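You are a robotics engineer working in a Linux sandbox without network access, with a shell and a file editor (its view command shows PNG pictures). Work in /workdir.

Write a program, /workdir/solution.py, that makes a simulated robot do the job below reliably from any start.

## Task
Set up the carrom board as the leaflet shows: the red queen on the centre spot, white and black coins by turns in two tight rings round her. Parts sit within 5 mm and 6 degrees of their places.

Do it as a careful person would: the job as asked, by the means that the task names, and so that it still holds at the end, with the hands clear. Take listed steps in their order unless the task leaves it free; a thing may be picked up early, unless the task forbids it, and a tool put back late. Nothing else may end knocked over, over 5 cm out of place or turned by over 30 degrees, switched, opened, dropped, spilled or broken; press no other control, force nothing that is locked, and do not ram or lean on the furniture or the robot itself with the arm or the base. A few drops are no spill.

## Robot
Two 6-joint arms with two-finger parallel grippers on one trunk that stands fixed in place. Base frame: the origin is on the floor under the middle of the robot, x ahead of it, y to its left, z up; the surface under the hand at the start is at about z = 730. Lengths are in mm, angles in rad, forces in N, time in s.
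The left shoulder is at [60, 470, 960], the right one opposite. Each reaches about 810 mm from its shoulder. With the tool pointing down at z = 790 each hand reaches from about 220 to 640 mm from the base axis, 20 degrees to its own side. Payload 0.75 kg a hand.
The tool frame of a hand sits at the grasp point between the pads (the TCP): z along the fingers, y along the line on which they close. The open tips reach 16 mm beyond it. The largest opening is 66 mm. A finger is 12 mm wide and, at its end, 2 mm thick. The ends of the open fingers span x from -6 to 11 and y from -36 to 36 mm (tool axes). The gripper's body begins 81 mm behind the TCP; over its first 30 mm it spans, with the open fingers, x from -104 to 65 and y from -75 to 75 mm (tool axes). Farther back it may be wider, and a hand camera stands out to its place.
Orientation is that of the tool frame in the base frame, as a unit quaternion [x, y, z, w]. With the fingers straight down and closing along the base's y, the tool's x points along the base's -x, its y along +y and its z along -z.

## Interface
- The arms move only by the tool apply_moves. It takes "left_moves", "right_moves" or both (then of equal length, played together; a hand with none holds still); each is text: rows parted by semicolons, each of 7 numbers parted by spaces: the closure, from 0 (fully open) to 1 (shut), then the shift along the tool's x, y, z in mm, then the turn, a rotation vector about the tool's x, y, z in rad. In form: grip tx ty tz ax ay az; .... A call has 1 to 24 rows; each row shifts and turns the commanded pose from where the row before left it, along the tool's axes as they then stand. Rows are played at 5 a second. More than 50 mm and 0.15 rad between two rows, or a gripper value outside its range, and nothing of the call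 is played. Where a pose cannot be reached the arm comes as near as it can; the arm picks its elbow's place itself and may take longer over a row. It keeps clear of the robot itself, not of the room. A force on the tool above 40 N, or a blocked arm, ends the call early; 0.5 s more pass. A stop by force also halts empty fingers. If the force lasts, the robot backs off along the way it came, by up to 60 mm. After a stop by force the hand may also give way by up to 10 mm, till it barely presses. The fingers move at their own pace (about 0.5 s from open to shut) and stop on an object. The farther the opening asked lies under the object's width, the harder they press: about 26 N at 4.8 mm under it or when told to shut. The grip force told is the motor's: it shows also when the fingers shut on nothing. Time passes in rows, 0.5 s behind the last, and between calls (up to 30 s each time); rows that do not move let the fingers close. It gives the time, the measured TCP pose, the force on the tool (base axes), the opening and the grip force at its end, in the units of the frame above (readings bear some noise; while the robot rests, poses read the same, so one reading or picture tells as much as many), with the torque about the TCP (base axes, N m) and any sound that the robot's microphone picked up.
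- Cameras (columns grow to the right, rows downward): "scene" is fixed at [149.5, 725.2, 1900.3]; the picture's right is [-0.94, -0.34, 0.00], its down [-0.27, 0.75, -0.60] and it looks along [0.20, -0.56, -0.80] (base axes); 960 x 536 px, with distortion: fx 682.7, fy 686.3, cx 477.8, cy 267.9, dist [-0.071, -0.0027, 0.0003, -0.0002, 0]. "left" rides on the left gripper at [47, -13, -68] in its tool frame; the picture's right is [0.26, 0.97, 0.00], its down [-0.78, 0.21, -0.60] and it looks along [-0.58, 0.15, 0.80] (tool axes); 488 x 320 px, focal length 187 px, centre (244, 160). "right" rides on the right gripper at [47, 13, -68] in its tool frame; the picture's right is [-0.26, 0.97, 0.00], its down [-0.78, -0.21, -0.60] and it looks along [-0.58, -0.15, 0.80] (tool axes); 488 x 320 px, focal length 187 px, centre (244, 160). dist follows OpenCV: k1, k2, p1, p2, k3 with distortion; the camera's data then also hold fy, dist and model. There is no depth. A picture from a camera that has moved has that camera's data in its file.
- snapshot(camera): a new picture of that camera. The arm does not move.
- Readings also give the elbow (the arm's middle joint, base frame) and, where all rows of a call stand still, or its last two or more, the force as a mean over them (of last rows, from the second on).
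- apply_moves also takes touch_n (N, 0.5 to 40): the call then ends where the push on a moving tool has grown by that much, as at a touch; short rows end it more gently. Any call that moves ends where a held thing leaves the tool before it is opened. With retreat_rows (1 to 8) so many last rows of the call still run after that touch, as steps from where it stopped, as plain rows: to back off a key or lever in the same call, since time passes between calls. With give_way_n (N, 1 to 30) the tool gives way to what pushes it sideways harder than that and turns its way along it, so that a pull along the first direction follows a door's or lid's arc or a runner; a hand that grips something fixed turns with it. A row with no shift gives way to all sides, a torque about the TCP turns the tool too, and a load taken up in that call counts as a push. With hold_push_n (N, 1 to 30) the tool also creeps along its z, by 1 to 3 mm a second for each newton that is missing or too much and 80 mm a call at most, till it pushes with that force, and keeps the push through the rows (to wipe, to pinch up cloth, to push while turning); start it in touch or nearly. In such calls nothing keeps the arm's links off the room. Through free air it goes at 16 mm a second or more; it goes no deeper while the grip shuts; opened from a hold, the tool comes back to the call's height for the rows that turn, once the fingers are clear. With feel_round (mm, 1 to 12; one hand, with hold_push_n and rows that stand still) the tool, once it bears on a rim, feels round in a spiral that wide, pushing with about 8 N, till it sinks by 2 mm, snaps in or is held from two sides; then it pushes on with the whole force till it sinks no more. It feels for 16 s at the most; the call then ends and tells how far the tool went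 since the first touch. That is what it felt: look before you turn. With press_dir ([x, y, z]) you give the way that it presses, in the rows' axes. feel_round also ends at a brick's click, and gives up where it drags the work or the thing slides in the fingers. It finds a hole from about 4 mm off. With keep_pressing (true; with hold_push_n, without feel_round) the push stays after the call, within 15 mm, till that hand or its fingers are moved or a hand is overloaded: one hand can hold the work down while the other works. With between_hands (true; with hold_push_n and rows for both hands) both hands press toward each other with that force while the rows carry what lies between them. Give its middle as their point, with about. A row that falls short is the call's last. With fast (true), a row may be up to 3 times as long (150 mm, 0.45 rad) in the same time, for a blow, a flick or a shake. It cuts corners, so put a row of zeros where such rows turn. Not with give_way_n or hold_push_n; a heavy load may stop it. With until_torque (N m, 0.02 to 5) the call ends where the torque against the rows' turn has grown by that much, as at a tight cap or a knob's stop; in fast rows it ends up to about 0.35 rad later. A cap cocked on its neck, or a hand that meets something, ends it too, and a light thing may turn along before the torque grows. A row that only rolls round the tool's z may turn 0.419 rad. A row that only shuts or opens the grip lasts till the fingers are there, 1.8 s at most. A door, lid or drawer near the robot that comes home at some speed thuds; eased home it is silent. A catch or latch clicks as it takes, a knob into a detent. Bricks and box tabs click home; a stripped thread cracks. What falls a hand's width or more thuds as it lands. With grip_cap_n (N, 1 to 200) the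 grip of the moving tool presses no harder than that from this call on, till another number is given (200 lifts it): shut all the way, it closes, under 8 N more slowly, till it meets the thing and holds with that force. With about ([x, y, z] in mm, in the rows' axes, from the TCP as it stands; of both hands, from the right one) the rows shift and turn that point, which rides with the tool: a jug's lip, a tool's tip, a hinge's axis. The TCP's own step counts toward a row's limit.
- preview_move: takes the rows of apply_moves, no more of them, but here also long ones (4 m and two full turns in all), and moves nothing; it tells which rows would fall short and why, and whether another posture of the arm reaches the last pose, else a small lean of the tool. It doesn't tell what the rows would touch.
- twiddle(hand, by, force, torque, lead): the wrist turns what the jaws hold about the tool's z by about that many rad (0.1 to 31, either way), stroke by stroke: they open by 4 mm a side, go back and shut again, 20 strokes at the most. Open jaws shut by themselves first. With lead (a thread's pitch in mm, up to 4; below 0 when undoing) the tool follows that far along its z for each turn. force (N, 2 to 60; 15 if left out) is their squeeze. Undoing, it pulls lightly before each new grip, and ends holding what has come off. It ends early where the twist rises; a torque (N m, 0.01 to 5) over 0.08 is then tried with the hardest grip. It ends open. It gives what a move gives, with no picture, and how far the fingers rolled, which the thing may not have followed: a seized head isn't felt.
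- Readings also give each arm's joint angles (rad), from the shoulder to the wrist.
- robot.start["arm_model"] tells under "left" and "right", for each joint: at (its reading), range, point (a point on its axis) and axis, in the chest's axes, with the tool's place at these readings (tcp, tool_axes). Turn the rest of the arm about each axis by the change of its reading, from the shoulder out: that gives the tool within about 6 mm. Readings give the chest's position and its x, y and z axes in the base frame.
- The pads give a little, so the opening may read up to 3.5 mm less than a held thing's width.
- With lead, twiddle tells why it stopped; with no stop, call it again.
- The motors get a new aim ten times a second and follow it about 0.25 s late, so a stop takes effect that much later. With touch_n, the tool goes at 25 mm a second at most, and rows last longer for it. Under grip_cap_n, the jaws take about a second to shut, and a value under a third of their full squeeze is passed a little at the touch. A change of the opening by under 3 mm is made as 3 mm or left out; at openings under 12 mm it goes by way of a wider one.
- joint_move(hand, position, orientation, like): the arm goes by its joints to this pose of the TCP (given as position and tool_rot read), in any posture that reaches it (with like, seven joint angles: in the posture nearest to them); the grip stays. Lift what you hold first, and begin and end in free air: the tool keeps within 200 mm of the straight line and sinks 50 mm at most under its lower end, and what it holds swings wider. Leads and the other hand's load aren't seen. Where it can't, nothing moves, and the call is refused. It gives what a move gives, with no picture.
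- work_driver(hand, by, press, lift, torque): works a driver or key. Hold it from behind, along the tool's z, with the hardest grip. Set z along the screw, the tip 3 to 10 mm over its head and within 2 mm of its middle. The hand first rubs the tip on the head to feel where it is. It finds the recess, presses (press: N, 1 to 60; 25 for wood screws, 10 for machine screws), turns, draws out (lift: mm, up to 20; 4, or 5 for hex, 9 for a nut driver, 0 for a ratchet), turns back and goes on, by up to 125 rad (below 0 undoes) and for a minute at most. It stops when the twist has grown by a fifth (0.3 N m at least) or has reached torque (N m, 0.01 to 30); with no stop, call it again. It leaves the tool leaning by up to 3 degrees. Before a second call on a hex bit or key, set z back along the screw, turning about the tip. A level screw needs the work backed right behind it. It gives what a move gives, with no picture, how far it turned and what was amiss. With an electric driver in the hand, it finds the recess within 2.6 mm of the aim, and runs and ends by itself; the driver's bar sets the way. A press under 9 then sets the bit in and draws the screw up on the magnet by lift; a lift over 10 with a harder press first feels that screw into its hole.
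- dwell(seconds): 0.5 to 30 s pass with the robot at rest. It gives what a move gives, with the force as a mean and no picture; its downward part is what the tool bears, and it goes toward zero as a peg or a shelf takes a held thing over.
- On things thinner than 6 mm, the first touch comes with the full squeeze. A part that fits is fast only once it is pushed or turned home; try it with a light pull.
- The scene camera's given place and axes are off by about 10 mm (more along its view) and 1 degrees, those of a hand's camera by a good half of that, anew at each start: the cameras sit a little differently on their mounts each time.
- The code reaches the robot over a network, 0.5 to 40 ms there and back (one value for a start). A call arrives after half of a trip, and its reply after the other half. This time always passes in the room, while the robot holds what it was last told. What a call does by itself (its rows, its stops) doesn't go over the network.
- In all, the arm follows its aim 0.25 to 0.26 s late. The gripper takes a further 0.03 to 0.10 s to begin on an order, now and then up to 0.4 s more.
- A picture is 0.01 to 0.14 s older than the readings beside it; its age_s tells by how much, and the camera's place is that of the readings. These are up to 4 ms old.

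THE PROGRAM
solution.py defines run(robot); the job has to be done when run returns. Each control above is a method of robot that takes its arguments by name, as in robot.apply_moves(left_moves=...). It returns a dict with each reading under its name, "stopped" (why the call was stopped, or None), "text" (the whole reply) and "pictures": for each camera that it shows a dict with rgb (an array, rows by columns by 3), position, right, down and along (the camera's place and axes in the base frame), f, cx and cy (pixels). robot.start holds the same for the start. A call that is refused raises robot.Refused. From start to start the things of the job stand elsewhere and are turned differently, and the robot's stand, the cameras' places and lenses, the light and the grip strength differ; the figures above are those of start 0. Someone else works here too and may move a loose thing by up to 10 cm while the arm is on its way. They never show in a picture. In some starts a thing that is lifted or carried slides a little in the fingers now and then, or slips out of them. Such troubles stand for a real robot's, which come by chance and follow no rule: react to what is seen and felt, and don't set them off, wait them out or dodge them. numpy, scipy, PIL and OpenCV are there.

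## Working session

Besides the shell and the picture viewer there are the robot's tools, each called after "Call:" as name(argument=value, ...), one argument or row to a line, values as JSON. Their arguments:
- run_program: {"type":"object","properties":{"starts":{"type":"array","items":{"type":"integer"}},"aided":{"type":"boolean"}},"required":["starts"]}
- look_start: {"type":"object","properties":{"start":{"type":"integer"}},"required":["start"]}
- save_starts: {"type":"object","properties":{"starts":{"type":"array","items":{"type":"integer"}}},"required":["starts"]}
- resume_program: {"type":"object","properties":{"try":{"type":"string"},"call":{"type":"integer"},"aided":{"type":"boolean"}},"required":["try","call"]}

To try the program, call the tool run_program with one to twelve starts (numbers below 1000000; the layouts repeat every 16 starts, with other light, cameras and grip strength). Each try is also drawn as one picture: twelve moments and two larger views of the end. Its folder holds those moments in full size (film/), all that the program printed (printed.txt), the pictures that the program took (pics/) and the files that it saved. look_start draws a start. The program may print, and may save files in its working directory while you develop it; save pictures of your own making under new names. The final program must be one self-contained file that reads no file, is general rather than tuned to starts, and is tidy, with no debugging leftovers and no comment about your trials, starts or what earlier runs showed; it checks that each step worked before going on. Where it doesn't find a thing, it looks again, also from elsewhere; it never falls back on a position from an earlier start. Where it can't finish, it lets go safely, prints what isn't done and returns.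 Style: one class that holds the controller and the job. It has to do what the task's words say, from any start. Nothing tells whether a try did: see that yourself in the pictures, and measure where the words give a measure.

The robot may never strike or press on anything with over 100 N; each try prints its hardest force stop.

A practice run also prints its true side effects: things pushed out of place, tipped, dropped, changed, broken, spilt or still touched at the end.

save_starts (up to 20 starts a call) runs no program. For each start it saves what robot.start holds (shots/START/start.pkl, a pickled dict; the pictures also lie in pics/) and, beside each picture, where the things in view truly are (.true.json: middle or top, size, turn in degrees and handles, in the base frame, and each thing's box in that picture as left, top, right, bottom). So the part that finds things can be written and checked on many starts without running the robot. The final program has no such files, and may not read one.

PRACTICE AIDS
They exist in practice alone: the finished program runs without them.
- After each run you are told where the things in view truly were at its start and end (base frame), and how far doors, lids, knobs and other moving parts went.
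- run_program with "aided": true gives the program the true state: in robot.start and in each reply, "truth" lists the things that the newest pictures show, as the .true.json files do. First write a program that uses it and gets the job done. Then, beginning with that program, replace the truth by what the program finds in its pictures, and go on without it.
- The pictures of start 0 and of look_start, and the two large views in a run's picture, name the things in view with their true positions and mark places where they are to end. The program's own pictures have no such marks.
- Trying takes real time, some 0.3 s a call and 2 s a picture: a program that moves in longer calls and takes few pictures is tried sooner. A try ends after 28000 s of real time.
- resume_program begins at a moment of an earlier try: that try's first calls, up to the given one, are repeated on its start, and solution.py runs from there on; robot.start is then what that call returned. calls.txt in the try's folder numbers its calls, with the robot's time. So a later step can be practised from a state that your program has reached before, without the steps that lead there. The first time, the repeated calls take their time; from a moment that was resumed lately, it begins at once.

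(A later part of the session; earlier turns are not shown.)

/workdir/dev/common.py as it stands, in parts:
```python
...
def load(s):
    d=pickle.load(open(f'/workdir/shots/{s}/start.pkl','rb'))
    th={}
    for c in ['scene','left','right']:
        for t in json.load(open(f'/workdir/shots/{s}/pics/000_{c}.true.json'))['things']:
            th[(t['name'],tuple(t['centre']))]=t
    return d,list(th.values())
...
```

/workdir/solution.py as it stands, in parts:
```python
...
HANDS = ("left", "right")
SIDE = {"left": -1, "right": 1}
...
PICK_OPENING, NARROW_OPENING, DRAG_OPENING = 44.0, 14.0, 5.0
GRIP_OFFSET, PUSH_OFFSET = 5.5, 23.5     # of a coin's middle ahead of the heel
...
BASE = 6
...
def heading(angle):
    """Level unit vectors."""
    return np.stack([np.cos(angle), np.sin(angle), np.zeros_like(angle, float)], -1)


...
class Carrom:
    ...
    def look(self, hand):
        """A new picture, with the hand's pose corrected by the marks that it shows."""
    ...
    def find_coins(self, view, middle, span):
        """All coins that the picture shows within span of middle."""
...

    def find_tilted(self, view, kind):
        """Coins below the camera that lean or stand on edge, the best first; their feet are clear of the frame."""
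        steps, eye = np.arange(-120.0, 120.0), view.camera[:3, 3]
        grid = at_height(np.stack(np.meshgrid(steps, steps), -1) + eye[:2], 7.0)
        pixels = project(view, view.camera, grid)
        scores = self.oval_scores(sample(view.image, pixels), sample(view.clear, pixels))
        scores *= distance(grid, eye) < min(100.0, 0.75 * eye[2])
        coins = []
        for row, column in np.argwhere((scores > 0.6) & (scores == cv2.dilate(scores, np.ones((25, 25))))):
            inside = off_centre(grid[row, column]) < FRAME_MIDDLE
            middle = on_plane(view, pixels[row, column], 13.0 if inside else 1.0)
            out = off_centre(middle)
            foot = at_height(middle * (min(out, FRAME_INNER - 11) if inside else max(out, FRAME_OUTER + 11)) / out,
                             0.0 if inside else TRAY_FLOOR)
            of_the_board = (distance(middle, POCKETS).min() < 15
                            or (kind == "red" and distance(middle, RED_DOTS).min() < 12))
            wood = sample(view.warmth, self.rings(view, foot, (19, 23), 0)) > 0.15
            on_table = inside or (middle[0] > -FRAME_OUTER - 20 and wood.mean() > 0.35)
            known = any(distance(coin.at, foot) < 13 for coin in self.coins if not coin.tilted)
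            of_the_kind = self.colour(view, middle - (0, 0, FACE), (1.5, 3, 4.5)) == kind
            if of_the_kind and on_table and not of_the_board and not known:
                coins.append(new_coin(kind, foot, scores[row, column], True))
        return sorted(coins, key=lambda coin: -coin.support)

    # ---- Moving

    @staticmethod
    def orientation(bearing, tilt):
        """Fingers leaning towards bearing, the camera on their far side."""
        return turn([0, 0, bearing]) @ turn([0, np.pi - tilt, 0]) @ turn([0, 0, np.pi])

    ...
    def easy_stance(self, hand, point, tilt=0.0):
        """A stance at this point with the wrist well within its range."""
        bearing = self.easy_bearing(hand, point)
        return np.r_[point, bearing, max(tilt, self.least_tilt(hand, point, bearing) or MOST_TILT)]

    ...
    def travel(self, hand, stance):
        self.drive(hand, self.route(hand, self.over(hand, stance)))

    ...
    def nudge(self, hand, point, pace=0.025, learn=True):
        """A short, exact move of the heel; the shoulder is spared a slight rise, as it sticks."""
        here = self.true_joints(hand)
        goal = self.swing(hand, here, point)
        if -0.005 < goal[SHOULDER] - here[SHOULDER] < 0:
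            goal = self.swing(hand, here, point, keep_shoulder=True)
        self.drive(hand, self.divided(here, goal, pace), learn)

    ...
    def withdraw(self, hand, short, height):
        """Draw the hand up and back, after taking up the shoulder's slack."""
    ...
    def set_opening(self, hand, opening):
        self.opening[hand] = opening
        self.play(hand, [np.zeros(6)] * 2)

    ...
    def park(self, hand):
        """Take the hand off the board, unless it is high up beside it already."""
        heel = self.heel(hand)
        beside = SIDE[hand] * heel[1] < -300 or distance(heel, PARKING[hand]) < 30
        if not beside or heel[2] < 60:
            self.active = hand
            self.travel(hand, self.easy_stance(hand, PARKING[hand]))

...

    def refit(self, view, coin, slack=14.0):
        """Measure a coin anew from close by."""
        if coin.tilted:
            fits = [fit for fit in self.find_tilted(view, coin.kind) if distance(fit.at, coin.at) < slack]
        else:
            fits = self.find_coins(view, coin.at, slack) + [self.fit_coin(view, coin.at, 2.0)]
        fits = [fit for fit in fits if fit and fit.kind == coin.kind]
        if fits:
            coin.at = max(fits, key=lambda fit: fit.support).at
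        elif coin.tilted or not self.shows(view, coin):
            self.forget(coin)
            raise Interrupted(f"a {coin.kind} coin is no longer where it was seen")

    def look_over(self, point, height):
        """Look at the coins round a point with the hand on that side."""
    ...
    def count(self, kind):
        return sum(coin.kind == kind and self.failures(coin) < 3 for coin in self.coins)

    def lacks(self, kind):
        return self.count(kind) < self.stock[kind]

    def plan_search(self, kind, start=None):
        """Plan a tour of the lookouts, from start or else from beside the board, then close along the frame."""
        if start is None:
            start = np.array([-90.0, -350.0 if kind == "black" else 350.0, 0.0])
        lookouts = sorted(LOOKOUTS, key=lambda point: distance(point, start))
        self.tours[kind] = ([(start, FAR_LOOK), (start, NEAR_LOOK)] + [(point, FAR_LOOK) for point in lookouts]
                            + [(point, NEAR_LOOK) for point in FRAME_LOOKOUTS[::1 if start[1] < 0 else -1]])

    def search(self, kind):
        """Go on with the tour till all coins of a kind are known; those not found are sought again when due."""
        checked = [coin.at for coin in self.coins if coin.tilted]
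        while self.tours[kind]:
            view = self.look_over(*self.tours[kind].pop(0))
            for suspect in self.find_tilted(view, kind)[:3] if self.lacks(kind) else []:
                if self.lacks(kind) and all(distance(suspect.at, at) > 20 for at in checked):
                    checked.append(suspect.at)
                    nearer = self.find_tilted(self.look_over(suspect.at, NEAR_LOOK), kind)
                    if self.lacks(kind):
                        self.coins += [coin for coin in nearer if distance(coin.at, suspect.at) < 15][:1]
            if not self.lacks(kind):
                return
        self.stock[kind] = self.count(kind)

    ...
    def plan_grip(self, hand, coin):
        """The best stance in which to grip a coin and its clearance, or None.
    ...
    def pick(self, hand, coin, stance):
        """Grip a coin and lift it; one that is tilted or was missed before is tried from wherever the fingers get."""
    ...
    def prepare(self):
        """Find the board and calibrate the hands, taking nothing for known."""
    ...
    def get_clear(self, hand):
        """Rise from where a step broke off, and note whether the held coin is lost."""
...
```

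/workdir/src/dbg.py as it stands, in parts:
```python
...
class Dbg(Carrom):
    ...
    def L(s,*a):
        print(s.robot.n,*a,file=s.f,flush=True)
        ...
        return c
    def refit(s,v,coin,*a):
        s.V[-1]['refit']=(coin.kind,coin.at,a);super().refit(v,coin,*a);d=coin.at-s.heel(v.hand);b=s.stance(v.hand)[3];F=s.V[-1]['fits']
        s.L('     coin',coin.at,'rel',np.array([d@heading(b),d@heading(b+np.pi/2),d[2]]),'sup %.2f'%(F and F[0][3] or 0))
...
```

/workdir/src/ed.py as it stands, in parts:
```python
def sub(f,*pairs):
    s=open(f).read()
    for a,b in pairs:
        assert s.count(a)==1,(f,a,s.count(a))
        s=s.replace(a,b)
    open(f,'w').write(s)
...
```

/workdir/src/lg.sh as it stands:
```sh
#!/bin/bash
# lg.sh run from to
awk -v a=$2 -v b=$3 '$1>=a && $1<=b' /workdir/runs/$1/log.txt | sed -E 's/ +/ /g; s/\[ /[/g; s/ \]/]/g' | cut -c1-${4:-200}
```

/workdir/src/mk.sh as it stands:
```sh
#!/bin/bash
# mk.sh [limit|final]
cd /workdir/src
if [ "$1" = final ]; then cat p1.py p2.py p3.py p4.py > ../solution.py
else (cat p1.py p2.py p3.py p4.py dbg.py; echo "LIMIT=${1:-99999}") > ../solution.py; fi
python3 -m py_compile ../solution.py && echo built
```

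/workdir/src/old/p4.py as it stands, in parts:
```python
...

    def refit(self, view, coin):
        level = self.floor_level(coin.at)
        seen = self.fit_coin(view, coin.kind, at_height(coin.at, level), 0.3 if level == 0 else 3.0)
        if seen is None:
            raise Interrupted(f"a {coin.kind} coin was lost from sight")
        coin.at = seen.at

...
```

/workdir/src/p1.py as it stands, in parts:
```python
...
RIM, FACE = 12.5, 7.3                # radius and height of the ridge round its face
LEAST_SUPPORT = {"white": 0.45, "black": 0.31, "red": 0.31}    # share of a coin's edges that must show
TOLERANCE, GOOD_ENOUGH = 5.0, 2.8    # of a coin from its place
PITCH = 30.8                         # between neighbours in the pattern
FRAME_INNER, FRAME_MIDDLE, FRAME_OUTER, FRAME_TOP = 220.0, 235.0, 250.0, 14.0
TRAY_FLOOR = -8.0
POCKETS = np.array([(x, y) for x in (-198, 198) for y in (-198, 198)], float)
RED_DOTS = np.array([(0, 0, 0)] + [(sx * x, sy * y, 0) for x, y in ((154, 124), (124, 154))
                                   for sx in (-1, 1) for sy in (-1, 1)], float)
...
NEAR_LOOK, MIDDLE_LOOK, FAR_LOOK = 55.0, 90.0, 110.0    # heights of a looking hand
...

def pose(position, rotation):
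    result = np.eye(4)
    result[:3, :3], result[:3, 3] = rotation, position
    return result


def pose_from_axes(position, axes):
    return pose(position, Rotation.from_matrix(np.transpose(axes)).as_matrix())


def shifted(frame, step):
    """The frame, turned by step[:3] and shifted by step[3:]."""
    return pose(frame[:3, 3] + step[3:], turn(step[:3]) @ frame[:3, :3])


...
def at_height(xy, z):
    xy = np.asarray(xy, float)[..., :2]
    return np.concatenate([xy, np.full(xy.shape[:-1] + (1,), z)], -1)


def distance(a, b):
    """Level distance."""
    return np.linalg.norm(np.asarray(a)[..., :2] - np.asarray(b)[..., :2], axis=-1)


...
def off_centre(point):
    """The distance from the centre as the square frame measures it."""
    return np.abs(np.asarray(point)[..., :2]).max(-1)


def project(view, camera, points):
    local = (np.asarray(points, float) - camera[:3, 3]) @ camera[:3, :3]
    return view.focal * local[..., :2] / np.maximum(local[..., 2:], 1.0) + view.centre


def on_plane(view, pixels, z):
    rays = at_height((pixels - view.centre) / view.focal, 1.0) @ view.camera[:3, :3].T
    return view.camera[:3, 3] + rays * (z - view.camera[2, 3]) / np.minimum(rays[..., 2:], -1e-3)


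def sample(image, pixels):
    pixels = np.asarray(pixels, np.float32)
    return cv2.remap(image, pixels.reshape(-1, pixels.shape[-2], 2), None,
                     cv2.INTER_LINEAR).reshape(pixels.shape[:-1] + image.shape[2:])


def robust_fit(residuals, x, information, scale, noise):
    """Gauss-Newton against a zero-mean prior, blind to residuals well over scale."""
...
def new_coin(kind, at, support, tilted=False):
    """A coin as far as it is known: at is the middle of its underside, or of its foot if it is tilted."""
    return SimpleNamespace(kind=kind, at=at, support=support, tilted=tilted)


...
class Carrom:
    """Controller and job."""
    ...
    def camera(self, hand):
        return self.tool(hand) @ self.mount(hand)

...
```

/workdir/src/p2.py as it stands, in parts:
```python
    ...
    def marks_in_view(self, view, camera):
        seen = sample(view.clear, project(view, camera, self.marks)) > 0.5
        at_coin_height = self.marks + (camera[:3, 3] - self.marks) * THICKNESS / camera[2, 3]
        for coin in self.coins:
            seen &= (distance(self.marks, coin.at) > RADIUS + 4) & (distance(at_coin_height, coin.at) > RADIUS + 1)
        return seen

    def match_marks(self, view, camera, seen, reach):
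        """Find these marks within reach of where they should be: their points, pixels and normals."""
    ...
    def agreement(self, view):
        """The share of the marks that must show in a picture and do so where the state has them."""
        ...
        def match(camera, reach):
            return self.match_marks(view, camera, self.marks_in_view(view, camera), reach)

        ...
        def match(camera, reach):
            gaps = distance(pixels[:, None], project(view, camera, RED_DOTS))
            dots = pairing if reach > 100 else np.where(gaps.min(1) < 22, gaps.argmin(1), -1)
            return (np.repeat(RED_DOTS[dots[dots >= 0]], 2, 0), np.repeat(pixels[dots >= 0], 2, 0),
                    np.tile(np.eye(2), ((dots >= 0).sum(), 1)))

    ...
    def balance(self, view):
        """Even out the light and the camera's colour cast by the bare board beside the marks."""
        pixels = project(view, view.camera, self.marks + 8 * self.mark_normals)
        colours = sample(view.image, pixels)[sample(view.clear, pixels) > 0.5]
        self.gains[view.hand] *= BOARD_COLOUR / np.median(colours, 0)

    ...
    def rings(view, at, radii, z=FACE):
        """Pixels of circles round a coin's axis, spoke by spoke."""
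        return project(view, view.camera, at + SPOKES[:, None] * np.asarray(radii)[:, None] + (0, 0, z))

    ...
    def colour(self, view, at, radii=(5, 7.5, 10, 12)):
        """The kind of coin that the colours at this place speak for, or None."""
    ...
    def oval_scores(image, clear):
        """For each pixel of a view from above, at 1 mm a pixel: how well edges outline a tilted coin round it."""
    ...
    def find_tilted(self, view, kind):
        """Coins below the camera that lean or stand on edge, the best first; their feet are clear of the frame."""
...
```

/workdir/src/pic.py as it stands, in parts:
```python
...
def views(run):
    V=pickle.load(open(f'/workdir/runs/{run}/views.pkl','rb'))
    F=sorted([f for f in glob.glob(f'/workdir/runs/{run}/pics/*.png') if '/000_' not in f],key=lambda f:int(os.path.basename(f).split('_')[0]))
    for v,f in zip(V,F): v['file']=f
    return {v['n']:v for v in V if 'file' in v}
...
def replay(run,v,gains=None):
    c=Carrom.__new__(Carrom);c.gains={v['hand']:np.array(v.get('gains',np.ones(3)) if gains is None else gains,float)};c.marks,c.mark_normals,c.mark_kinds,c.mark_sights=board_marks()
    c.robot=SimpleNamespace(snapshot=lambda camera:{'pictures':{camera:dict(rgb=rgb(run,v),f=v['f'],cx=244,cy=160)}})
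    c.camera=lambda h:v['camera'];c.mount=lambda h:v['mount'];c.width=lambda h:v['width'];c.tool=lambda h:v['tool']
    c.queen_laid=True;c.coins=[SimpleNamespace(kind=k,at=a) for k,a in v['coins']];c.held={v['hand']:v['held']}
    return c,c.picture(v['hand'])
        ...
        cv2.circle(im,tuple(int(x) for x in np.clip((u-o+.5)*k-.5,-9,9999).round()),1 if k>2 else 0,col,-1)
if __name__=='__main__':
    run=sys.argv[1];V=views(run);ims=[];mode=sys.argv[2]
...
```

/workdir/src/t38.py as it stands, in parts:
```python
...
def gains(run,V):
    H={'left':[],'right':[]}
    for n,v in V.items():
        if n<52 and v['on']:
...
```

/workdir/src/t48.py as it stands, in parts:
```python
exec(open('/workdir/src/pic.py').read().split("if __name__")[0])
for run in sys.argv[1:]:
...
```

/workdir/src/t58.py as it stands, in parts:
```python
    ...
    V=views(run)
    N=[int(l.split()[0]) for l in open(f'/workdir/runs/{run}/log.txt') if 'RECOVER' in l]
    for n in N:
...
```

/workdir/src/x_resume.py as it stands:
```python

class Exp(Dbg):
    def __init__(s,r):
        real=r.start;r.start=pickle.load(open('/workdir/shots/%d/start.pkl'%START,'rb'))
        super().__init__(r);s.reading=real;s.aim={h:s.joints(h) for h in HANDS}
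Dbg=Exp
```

View /workdir/tmp/a.png

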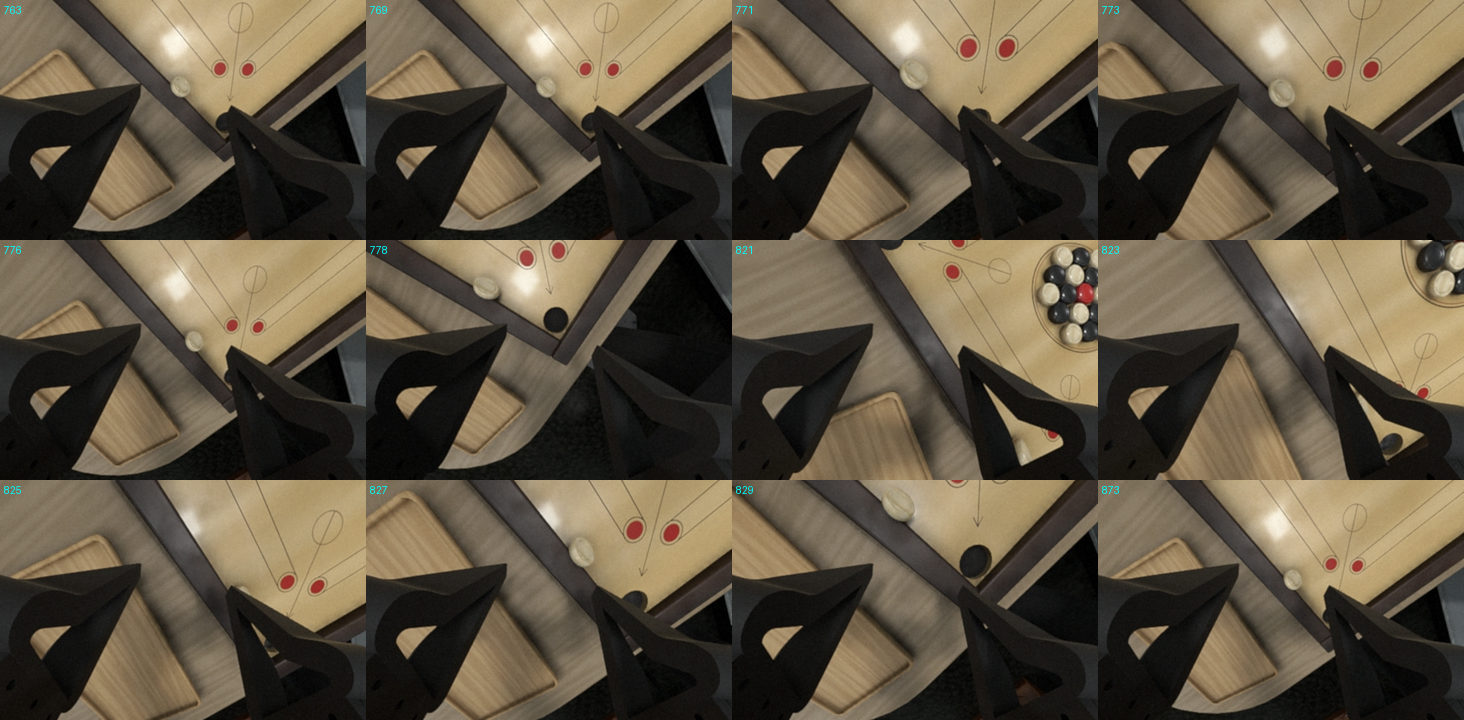

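```bash
cd /workdir && cat > src/t66.py <<'E'
import json,sys
exec(open('/workdir/src/pic.py').read().split("if __name__")[0])
def mount_of(hand):
    s=-1 if hand=='left' else 1
    return pose_from_axes([47,13*s,-68],[[-.26*s,.97,0],[-.78,-.21*s,-.6],[-.58,-.15*s,.8]])
def rebuild(run,n,hand,board,offset=np.eye(4),gains=np.ones(3)):
    f=f'/workdir/runs/{run}/pics/{n}_{hand}';j=json.load(open(f+'.json'))
    cam0=pose_from_axes(np.array(j['position'])-board,[j[a] for a in('right','down','along')])
    v=dict(hand=hand,file=f+'.png',f=j['f'],camera=cam0@offset,mount=mount_of(hand),width=66.,tool=None,coins=[],held=None,gains=gains,n=n)
    c,view=replay(run,v)
    best=None
    rng=np.random.default_rng(0)
    for t in range(25):
        cam=shifted(v['camera'],np.r_[rng.normal(0,.03,3),rng.normal(0,6,3)]*(t>0))
        for reach in (14,9,6,4,2,2):
            P,U,N=c.match_marks(view,cam,c.marks_in_view(view,cam),reach)
            if len(P)<20: break
            sc=max(.4,reach/4)
            st,_,e=robust_fit(lambda x:((project(view,shifted(cam,x),P)-U)*N).sum(1),np.zeros(6),np.diag(np.array([.03]*3+[8.]*3)**-2),sc,min(2*sc,2))
            cam=shifted(cam,st)
        c.camera=lambda h:cam;a=c.agreement(view)
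        if best is None or a>best[0]: best=a,cam
        if a>0.9: break
    v['camera']=best[1];v['agree']=best[0];v['offset']=np.linalg.inv(cam0)@best[1]
    c,view=replay(run,v);c.balance(view);v['gains']=c.gains[hand]
    return v
if __name__=='__main__':
    run='058_start477769';V=[];off=np.eye(4)
    for n in (763,769,771,773,776,778,827,829,873,875,879,917,919):
        v=rebuild(run,n,'left',np.array([640,-96,744.]),off)
        if v['agree']>.8: off=v['offset']
        V.append(v);c,view=replay(run,v)
        steps,eye=np.arange(-120.,120.),view.camera[:3,3]
        grid=at_height(np.stack(np.meshgrid(steps,steps),-1)+eye[:2],7.0);px=project(view,view.camera,grid)
        S=c.oval_scores(sample(view.image,px),sample(view.clear,px))
        near=distance(px,project(view,view.camera,[-100,212,13]))<14*view.focal/eye[2]
        r,k=np.unravel_index((S*near).argmax(),S.shape);mid=on_plane(view,px[r,k],13.)
        print(n,'agree %.2f'%v['agree'],'eye',eye.round(),'score %.2f'%S[r,k],mid.round(),'d %.0f'%distance(grid[r,k],eye),c.colour(view,mid-(0,0,FACE),(1.5,3,4.5)),[(t.at.round(),round(t.support,2)) for t in c.find_tilted(view,'white')])
    pickle.dump(V,open('/workdir/tmp/lean477769.pkl','wb'))
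E
python3 src/t66.py
```

```text
763 agree 1.00 eye [-76. 208. 214.] score 0.62 [-101.  213.   13.] d 26 white [(array([-99., 209.,   0.]), np.float64(0.62))]
769 agree 1.00 eye [-76. 206. 214.] score 0.64 [-101.  213.   13.] d 27 white [(array([-99., 209.,   0.]), np.float64(0.64))]
771 agree 1.00 eye [-90. 218. 158.] score 0.56 [-101.  212.   13.] d 13 white []
773 agree 1.00 eye [-77. 208. 159.] score 0.70 [-102.  212.   13.] d 26 white [(array([-100.,  209.,    0.]), np.float64(0.7))]
776 agree 1.00 eye [-47. 211. 213.] score 0.80 [-100.  213.   13.] d 55 white [(array([-98., 209.,   0.]), np.float64(0.8))]
778 agree 1.00 eye [-170.  207.  217.] score 0.59 [-99. 214.  13.] d 73 white []
827 agree 1.00 eye [-70. 244. 157.] score 0.65 [-102.  212.   13.] d 47 white [(array([-101.,  209.,    0.]), np.float64(0.65))]
829 agree 0.25 eye [-117.  237.  160.] score 0.51 [-97. 210.  13.] d 35 white []
873 agree 1.00 eye [-49. 212. 213.] score 0.82 [-101.  213.   13.] d 53 white [(array([-99., 209.,   0.]), np.float64(0.82))]
875 agree 1.00 eye [-87. 215. 158.] score 0.51 [-102.  214.   13.] d 15 white []
879 agree 1.00 eye [-169.  205.  217.] score 0.61 [-100.  214.   13.] d 72 white [(array([-98., 209.,   0.]), np.float64(0.61))]
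917 agree 1.00 eye [-68. 243. 158.] score 0.77 [-102.  213.   13.] d 47 white [(array([-100.,  209.,    0.]), np.float64(0.77))]
919 agree 0.08 eye [-135.  234.  161.] score 0.48 [-108.  205.   13.] d 42 white []
```

Call:
save_starts(
  starts=[477769],
)

```text
shots/477769: start.pkl, pics/000_scene.true.json, pics/000_right.true.json, pics/000_left.true.json
```

```bash
cd /workdir && cat > src/t67.py <<'E'
exec(open('/workdir/src/pic.py').read().split("if __name__")[0])
V=pickle.load(open('/workdir/tmp/lean477769.pkl','rb'));ims=[]
for v in V:
    if v['n'] not in (771,875,773,873): continue
    c,view=replay('',v)
    steps=np.arange(-32.,32.);mid=on_plane(view,project(view,view.camera,[-100,212,13]),7.)
    grid=at_height(np.stack(np.meshgrid(steps,steps),-1)+mid[:2],7.0);px=project(view,view.camera,grid)
    im=sample(view.image,px)
    gy,gx=np.gradient(np.log(cv2.medianBlur(im,5)+20),axis=(0,1));e=((gx+1j*gy)**2).sum(-1);e=np.abs(e)/(np.abs(e)+.03**2)
    ims.append(np.vstack([cv2.resize(np.uint8(im.clip(0,255)),None,fx=4,fy=4,interpolation=cv2.INTER_CUBIC),cv2.resize(np.uint8(np.repeat(e[...,None],3,2)*255),None,fx=4,fy=4,interpolation=cv2.INTER_NEAREST)]))
cv2.imwrite('/workdir/tmp/a.png',np.hstack(ims)[...,::-1])
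E
python3 src/t67.py; grep -l -E "oval|find_tilted" src/t*.py | tr '\n' ' '; ls tmp/*.pkl; grep -c " up t" runs/*/log.txt 2>/dev/null | grep -v ":0" | sed 's/runs.//; s/.log.txt//' | tr '\n' ' '
```

```text
src/t17.py src/t46.py src/t66.py tmp/ab0.pkl
tmp/ab1.pkl
tmp/base.pkl
tmp/c.pkl
tmp/det.pkl
tmp/lean477769.pkl
tmp/only.pkl
tmp/r.pkl
tmp/rows.pkl
tmp/t22_018_start6.pkl
tmp/t22_020_start11.pkl
tmp/touch.pkl
tmp/w.pkl
020_start10:2 020_start11:1 020_start12:1 020_start13:2 020_start5:2 020_start7:3 022_start38:1 034_start13:1 034_start137:2 035_start219:3 038_start213:1 038_start219:1 038_start239:4 038_start241:2 038_start242:3 038_start246:4 039_start249:32 041_start249:2 042_start251:1 042_start252:6 042_start253:2 042_start254:3 042_start255:2 042_start256:2 042_start262:3 042_start264:8 048_start253:2 048_start256:6 048_start264:6 052_start276:3 
```

View /workdir/tmp/a.png

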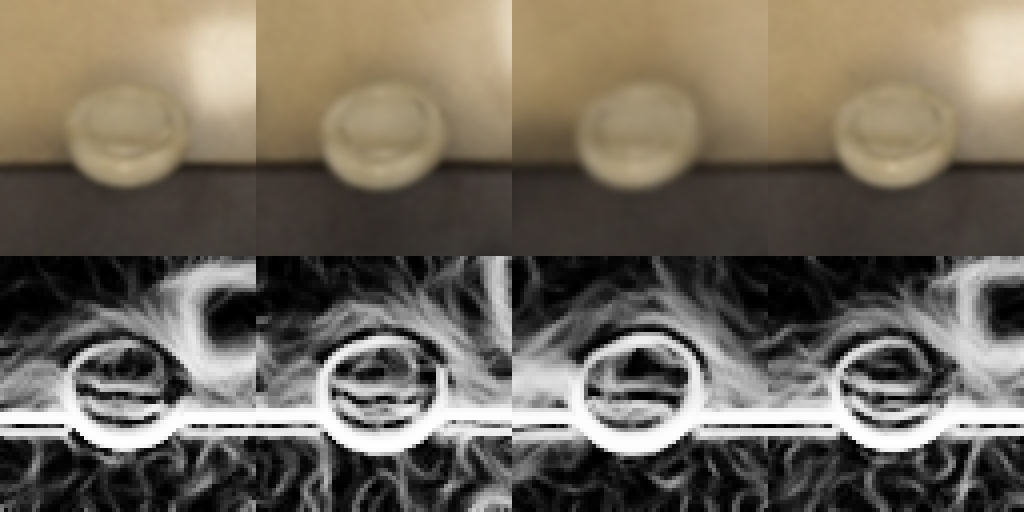

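```bash
cd /workdir && cat > src/t68.py <<'E'
import sys,re
exec(open('/workdir/src/pic.py').read().split("if __name__")[0])
from multiprocessing import Pool
cv2.setNumThreads(1)
def cands(c,view):
    steps,eye=np.arange(-120.,120.),view.camera[:3,3]
    grid=at_height(np.stack(np.meshgrid(steps,steps),-1)+eye[:2],7.0);pixels=project(view,view.camera,grid)
    scores=c.oval_scores(sample(view.image,pixels),sample(view.clear,pixels))
    scores*=distance(grid,eye)<min(100.,.75*eye[2]);out=[]
    for row,column in np.argwhere((scores>0.40)&(scores==cv2.dilate(scores,np.ones((25,25))))):
        inside=off_centre(grid[row,column])<FRAME_MIDDLE
        middle=on_plane(view,pixels[row,column],13. if inside else 1.);o=off_centre(middle)
        foot=at_height(middle*(min(o,FRAME_INNER-11) if inside else max(o,FRAME_OUTER+11))/o,0. if inside else TRAY_FLOOR)
        kind=c.colour(view,middle-(0,0,FACE),(1.5,3,4.5))
        ob=distance(middle,POCKETS).min()<15 or (kind=='red' and distance(middle,RED_DOTS).min()<12)
        wood=sample(view.warmth,c.rings(view,foot,(19,23),0))>.15
        ot=inside or (middle[0]>-FRAME_OUTER-20 and wood.mean()>.35)
        known=any(distance(k.at,foot)<13 for k in c.coins)
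        if kind and ot and not ob: out.append((kind,foot,scores[row,column],known,pixels[row,column]))
    return out
def one(run):
    try: V=views(run)
    except Exception: return run,[],[]
    ups=[]
    for l in open(f'/workdir/runs/{run}/log.txt'):
        m=re.match(r'(\d+) PICK (\w+) (\w+) \[(.*?)\] .* up t',l)
        if m: ups.append((int(m[1]),m[3],np.array(m[4].split(),float)))
    R=[]
    for n,v in V.items():
        if v['phase'] in('search','recover') and 'note' in v and n>75:
            c,view=replay(run,v);c.coins=[new_coin(k,a,1.) for k,a in v['coins'] if all(distance(a,u[2])>8 for u in ups)]
            c.coins+=[new_coin(k,a,s) for k,g,a,s in v['fits'] if s>LEAST_SUPPORT[k]]
            R.append((n,v['file'],view.camera[:3,3],v['note'],cands(c,view)))
    return run,ups,R
if __name__=='__main__':
    runs=[os.path.basename(os.path.dirname(f)) for f in sorted(glob.glob('/workdir/runs/0[345]*_start*/views.pkl')) if f[14:17]>='034']
    with Pool(2) as p: res=p.map(one,runs,1)
    pickle.dump(res,open('/workdir/tmp/ovals.pkl','wb'));print(len(res),sum(len(r[2]) for r in res))
E
time OMP_NUM_THREADS=1 python3 src/t68.py
```

```text
86 2319
real	4m38.167s
user	8m33.325s
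sys	0m12.640s
```

```bash
cd /workdir && cat > src/t69.py <<'E'
exec(open('/workdir/src/pic.py').read().split("if __name__")[0])
res=pickle.load(open('/workdir/tmp/ovals.pkl','rb'))
C=[]
for run,ups,R in res:
    cl=[]
    for n,f,eye,note,cs in R:
        for kind,foot,s,known,px in cs:
            if known: continue
            for g in cl:
                if g['kind']==kind and distance(g['at'],foot)<12: break
            else:
                g=dict(run=run,kind=kind,at=foot,obs=[],up=any(u[1]==kind and distance(u[2],foot)<15 for u in ups));cl.append(g)
            g['obs'].append((s,n,f,px,eye))
    C+=cl
top=lambda g:sorted((o[0] for o in g['obs']),reverse=True)+[0]
for th in (.45,.5,.55,.6,.65): print(th,'clusters',sum(top(g)[0]>th for g in C if not g['up']),'twice',sum(top(g)[1]>th for g in C if not g['up']),'| picked',sum(top(g)[0]>th for g in C if g['up']))
G=sorted([g for g in C if top(g)[0]>.56],key=lambda g:(not g['up'],-top(g)[0]));print(len(G));ims=[]
for g in G[:126]:
    s,n,f,px,eye=max(g['obs'],key=lambda o:o[0]);im=cv2.imread(f);k=28*187/eye[2]
    M=np.array([[k/40,0,px[0]-k],[0,k/40,px[1]-k]]);im=cv2.warpAffine(im,M,(80,80),flags=cv2.WARP_INVERSE_MAP|cv2.INTER_CUBIC)
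    im=np.vstack([im,np.zeros((14,80,3),np.uint8)]);t=top(g)
    cv2.putText(im,'%s%s %d %d %d'%(g['kind'][0],'*'*g['up'],100*t[0],100*t[1],100*(t+[0])[2]),(0,91),0,.33,(0,255,255),1);ims.append(im)
while len(ims)%18: ims.append(np.zeros_like(ims[0]))
cv2.imwrite('/workdir/tmp/a.png',np.vstack([np.hstack(ims[i:i+18]) for i in range(0,len(ims),18)]))
pickle.dump(G,open('/workdir/tmp/clusters.pkl','wb'))
E
python3 src/t69.py
```

```text
0.45 clusters 1416 twice 456 | picked 65
0.5 clusters 599 twice 160 | picked 64
0.55 clusters 261 twice 65 | picked 64
0.6 clusters 152 twice 40 | picked 63
0.65 clusters 108 twice 30 | picked 62
293
```

View /workdir/tmp/a.png

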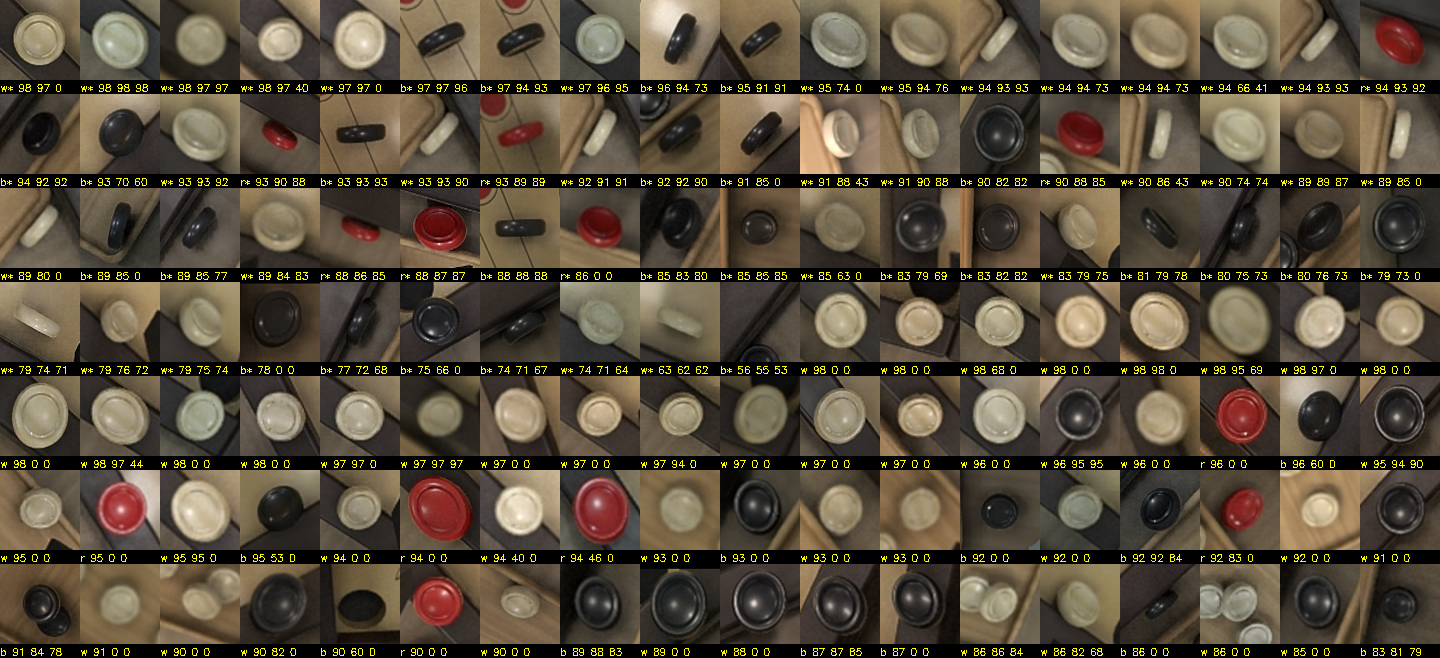

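```bash
cd /workdir && sed -i 's/for g in G\[:126\]/for g in G[150:276]/' src/t69.py && python3 src/t69.py >/dev/null
```

```text
(no output)
```

View /workdir/tmp/a.png

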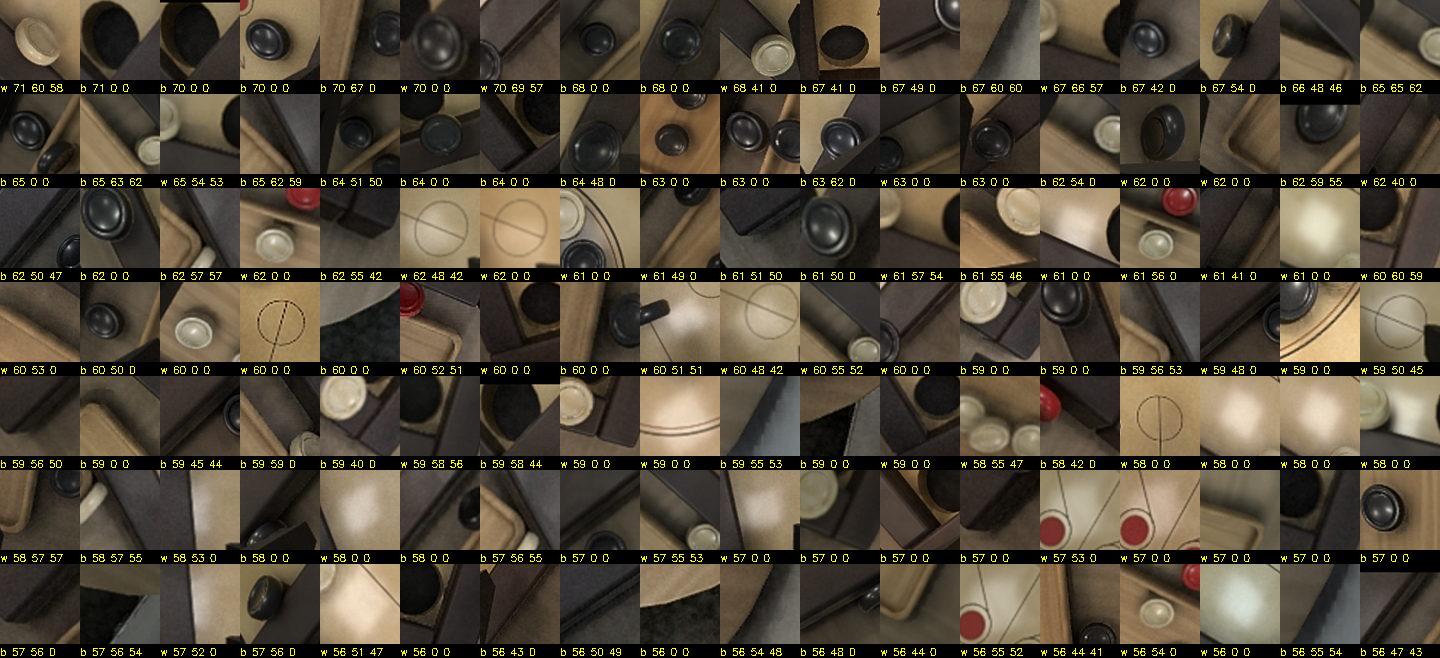

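```bash
cd /workdir/src && mkdir -p old/v30 && cp p?.py old/v30/ && cat ed.py && grep -n "def refit\|def search(\|def find_tilted" p?.py && python3 - <<'E'
import sys
sys.path.insert(0,'.')
from ed import sub
import glob
def where(t):
    return [f for f in sorted(glob.glob('p[1-4].py')) if t in open(f).read()][0]
sub(where('def find_tilted'),
('''    def find_tilted(self, view, kind):''','''    def find_tilted(self, view, kind, least=LEAST_OVAL):'''),
('''np.argwhere((scores > 0.6) & (scores''','''np.argwhere((scores > least) & (scores'''),
('''        return sorted(coins, key=lambda coin: -coin.support)

''','''        return sorted(coins, key=lambda coin: -coin.support)

    def find_again(self, view, coin):
        """A tilted coin as another picture shows it, or None; one that was plain before may be partly lost in glare."""
        least = np.interp(coin.support, (0.65, 0.8), (LEAST_OVAL, 0.45))
        return next((fit for fit in self.find_tilted(view, coin.kind, least) if distance(fit.at, coin.at) < 15), None)

'''))
sub('p1.py',('''TOLERANCE, GOOD_ENOUGH =''','''LEAST_OVAL = 0.6                     # the same for a tilted coin
TOLERANCE, GOOD_ENOUGH ='''))
sub(where('def refit'),
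('''    def refit(self, view, coin, slack=14.0):''','''    def refit(self, view, coin):'''),
('''            fits = [fit for fit in self.find_tilted(view, coin.kind) if distance(fit.at, coin.at) < slack]
''','''            fits = [self.find_again(view, coin)]
'''),
('''self.find_coins(view, coin.at, slack) +''','''self.find_coins(view, coin.at, 14.0) +'''),
('''            coin.at = max(fits, key=lambda fit: fit.support).at
''','''            best = max(fits, key=lambda fit: fit.support)
            coin.at, coin.support = best.at, best.support
'''),
('''    def search(self, kind):
        """Go on with the tour till all coins of a kind are known; those not found are sought again when due."""
        checked = [coin.at for coin in self.coins if coin.tilted]
''','''    def confirm(self, suspect):
        """Put a tilted coin on the list if a nearer look bears it out."""
        coin = self.find_again(self.look_over(suspect.at, NEAR_LOOK), suspect)
        if coin and self.lacks(coin.kind):
            self.coins.append(new_coin(coin.kind, coin.at, max(coin.support, suspect.support), True))

    def search(self, kind):
        """Go on with the tour till all coins of a kind are known; those not found are sought again when due.

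        A place that has been checked for a tilted coin is checked again if it shows one more plainly.
        """
        checked = [(coin.at, np.inf) for coin in self.coins if coin.tilted]
'''),
('''                if self.lacks(kind) and all(distance(suspect.at, at) > 20 for at in checked):
                    checked.append(suspect.at)
                    nearer = self.find_tilted(self.look_over(suspect.at, NEAR_LOOK), kind)
                    if self.lacks(kind):
                        self.coins += [coin for coin in nearer if distance(coin.at, suspect.at) < 15][:1]
''','''                if self.lacks(kind) and all(distance(suspect.at, at) > 20 or suspect.support > support + 0.04
                                            for at, support in checked):
                    checked.append((suspect.at, suspect.support))
                    self.confirm(suspect)
'''))
E
grep -n "refit(" p?.py | grep -v "coin)" ; awk 'length>120{print FILENAME": "FNR": "length}' p?.py
cat >> dbg.py <<'E'
def _fa(s,v,coin):
    f=Carrom.find_again(s,v,coin);s.L('     again',coin.kind,coin.at,'%.2f'%coin.support,f and (f.at,'%.2f'%f.support));return f
Dbg.find_again=_fa
E
./mk.sh && cat x_resume.py >> ../solution.py && echo "START=477769" >> ../solution.py; sed -n 700,710p ../runs/058_start477769/calls.txt | tr '\n' ';'; cat x_drop2.py
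```

```text
def sub(f,*pairs):
    s=open(f).read()
    for a,b in pairs:
        assert s.count(a)==1,(f,a,s.count(a))
        s=s.replace(a,b)
    open(f,'w').write(s)
def cut(f,a,b,new):
    s=open(f).read();assert s.count(a)==1,(a,s.count(a));i=s.index(a);j=s.index(b,i+1) if b else len(s)
    open(f,'w').write(s[:i]+new+s[j:])
p2.py:358:    def find_tilted(self, view, kind):
p4.py:28:    def refit(self, view, coin, slack=14.0):
p4.py:81:    def search(self, kind):
built
700 898.3 s snapshot;701 899.5 s apply_moves;702 901.8 s apply_moves;703 905.4 s apply_moves;704 906.7 s apply_moves;705 908.1 s joint_move;706 908.9 s joint_move;707 910.8 s apply_moves;708 910.8 s snapshot;709 913.4 s apply_moves;710 916.5 s apply_moves;
class Exp(Dbg):
    def set_up(s):
        s.prepare()
        for k in ('black','white','red'):
            if s.count(k)<s.stock[k]: s.search(k)
        rng=np.random.default_rng(int(abs(s.state[BASE,3])*1000))
        spots=[]
        for hand,kind in (('left','white'),('right','black')):
            sg=-SIDE[hand]
            C=[c for c in s.coins if c.kind==kind]
            near=sorted(C,key=lambda c:abs(c.at[1]))[:5];near.sort(key=lambda c:c.at[0])
            far=sorted(C,key=lambda c:-abs(c.at[1]))[:4]
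            P=[(-140,sg*rng.uniform(210,218)),(-70,sg*rng.uniform(251,258)),(0,sg*rng.uniform(208,216)),(near[1].at[0],near[1].at[1]-sg*rng.uniform(22,34)),tuple(far[0].at[:2]+19*heading(rng.uniform(0,7))[:2]),(-170,sg*rng.uniform(250,256))]
            todo=list(near)+[c for c in s.coins if c.kind=='red']*(hand=='left')+[far[1]]
            order=[1,0,2,3,4,5]
            for p,c in zip(P,[todo[i] for i in order]):
                try:
                    s.pick(hand,c,s.plan_grip(hand,c)[0])
                    st=s.easy_stance(hand,np.array([*p,26.0]));st[:3]-=GRIP_OFFSET*heading(st[3])
                    s.travel(hand,st);s.look(hand);s.nudge(hand,st[:3]);s.set_opening(hand,PICK_OPENING);s.held[hand]=None
                    s.withdraw(hand,0,30);spots.append(np.array([*p,0.0]))
                except Interrupted as e: print(e);s.get_clear(hand)
        for h in HANDS: s.park(h)
        s.coins=[c for c in s.coins if False]
        s.L('DROPPED');print('dropped at call',s.robot.n)
        for k in s.stock: s.plan_search(k)
        s.tried=[]
        super().set_up()
Dbg=Exp
```

Call:
resume_program(
  try="058_start477769",
  call=706,
)

```text
start 477769: the program ran to its end; ended at 1074 s after 127 calls; force stops 0; side effects: none; picture: runs/060_start477769/film.png
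truly, at the start (base frame, mm): carrom board middle [638.0, -97.0, 744.0], turned -90.0 degrees; red queen middle [665.0, 313.0, 740.0], turned -12.0 degrees; white carrom coin middle [455.0, 295.0, 740.0], turned -12.0 degrees; white carrom coin middle [505.0, 288.0, 740.0], turned -12.0 degrees; white carrom coin middle [556.0, 275.0, 740.0], turned -12.0 degrees; white carrom coin middle [603.0, 267.0, 740.0], turned -12.0 degrees; white carrom coin middle [654.0, 253.0, 740.0], turned -12.0 degrees; white carrom coin middle [469.0, 355.0, 740.0], turned -12.0 degrees; white carrom coin middle [519.0, 343.0, 740.0], turned -12.0 degrees; white carrom coin middle [566.0, 332.0, 740.0], turned -12.0 degrees; white carrom coin middle [617.0, 324.0, 740.0], turned -12.0 degrees; black carrom coin middle [452.0, -516.0, 740.0], turned 8.0 degrees; black carrom coin middle [506.0, -506.0, 740.0], turned 8.0 degrees; black carrom coin middle [555.0, -498.0, 740.0], turned 8.0 degrees; black carrom coin middle [602.0, -489.0, 740.0], turned 8.0 degrees; black carrom coin middle [652.0, -484.0, 740.0], turned 8.0 degrees
truly, at the end (base frame, mm): carrom board middle [640.0, -96.0, 744.0], turned -90.0 degrees; red queen middle [641.0, -96.0, 748.0], turned -58.0 degrees; white carrom coin middle [609.0, -149.0, 748.0], turned 19.0 degrees; white carrom coin middle [577.0, -97.0, 748.0], turned -29.0 degrees; white carrom coin middle [624.0, -70.0, 748.0], turned -39.0 degrees; white carrom coin middle [607.0, -42.0, 748.0], turned -40.0 degrees; white carrom coin middle [671.0, -43.0, 748.0], turned -59.0 degrees; white carrom coin middle [670.0, -149.0, 748.0], turned -25.0 degrees; white carrom coin middle [625.0, -122.0, 748.0], turned -37.0 degrees; white carrom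 coin middle [672.0, -97.0, 748.0], turned -49.0 degrees; white carrom coin middle [702.0, -95.0, 748.0], turned -66.0 degrees; black carrom coin middle [608.0, -96.0, 748.0], turned 33.0 degrees; black carrom coin middle [687.0, -124.0, 748.0], turned 19.0 degrees; black carrom coin middle [640.0, -150.0, 748.0], turned 38.0 degrees; black carrom coin middle [687.0, -69.0, 748.0], turned 17.0 degrees; black carrom coin middle [592.0, -123.0, 748.0], turned 47.0 degrees
The board is set up; no coin is more than 2.0 mm off.
calls 127 real 109 err w0.6 b0.9 b1.2 b0.9 w1.2 w1.9 w1.3 w0.7 r1.8 b2.0 b0.6 b1.0 b0.5 w0.8 w1.2 w0.3 b1.4 b0.4 w0.3 | search52 1
```

```bash
cd /workdir/src && ./lg.sh 060_start477769 52 127 150 | grep -E "again|PICK|SEARCH|ASIDE|LAY|opening|STOP"
cat > x_lean.py <<'E'

class Exp(Dbg):
    """coins let fall on the frame's edges; then each is fetched and put aside"""
    def set_up(s):
        s.prepare()
        for k in ('black','white','red'):
            if s.count(k)<s.stock[k]: s.search(k)
        rng=np.random.default_rng(int(abs(s.state[BASE,3])*1000))
        for hand,kind in (('left','white'),('right','black')):
            sg=-SIDE[hand]
            C=sorted([c for c in s.coins if c.kind==kind],key=lambda c:abs(c.at[1]))[:4]
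            xs=np.array([-150,-95,-40,15])+rng.uniform(-8,8,4)
            for x,c in zip(xs,C):
                p=(x,sg*(rng.uniform(209,218) if rng.random()<.7 else rng.uniform(251,258)))
                try:
                    s.pick(hand,c,s.plan_grip(hand,c)[0])
                    st=s.easy_stance(hand,np.array([*p,26.0]));st[:3]-=GRIP_OFFSET*heading(st[3])
                    s.travel(hand,st);s.look(hand);s.nudge(hand,st[:3]);s.set_opening(hand,PICK_OPENING);s.held[hand]=None
                    s.withdraw(hand,0,30)
                except Interrupted as e: print(e);s.get_clear(hand)
        for h in HANDS: s.park(h)
        s.coins=[]
        s.L('DROPPED');print('dropped at call',s.robot.n)
        for k in s.stock: s.plan_search(k)
        s.tried=[]
        super().set_up()
Dbg=Exp
E
./mk.sh && cat x_lean.py >> ../solution.py
```

```text
52 SEARCH white 7 41 [(array([-90., 350., 0.]), 110.0)]
69 again white [-98.3 209. 0.] 0.81 (array([-97., 209., 0.]), '0.54')
80 PICK left white [-97. 209. 0.] [-91.2 18.9] up t 1007.6 71
83 again white [-97. 209. 0.] 0.81 (array([-96.8, 209. , 0.]), '0.68')
90 opening l 0.0 26.9 33.0
91 ASIDE left
95 opening l 44.0 43.8 0.1
99 PICK right white [-144.8 111.7 -0.1] [70.9 18.9] t 1033.7 87
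107 opening r 0.0 28.5 33.2
108 LAY [-30.8 -53.3 0.]
112 opening r 44.0 44.5 0.1
built
```

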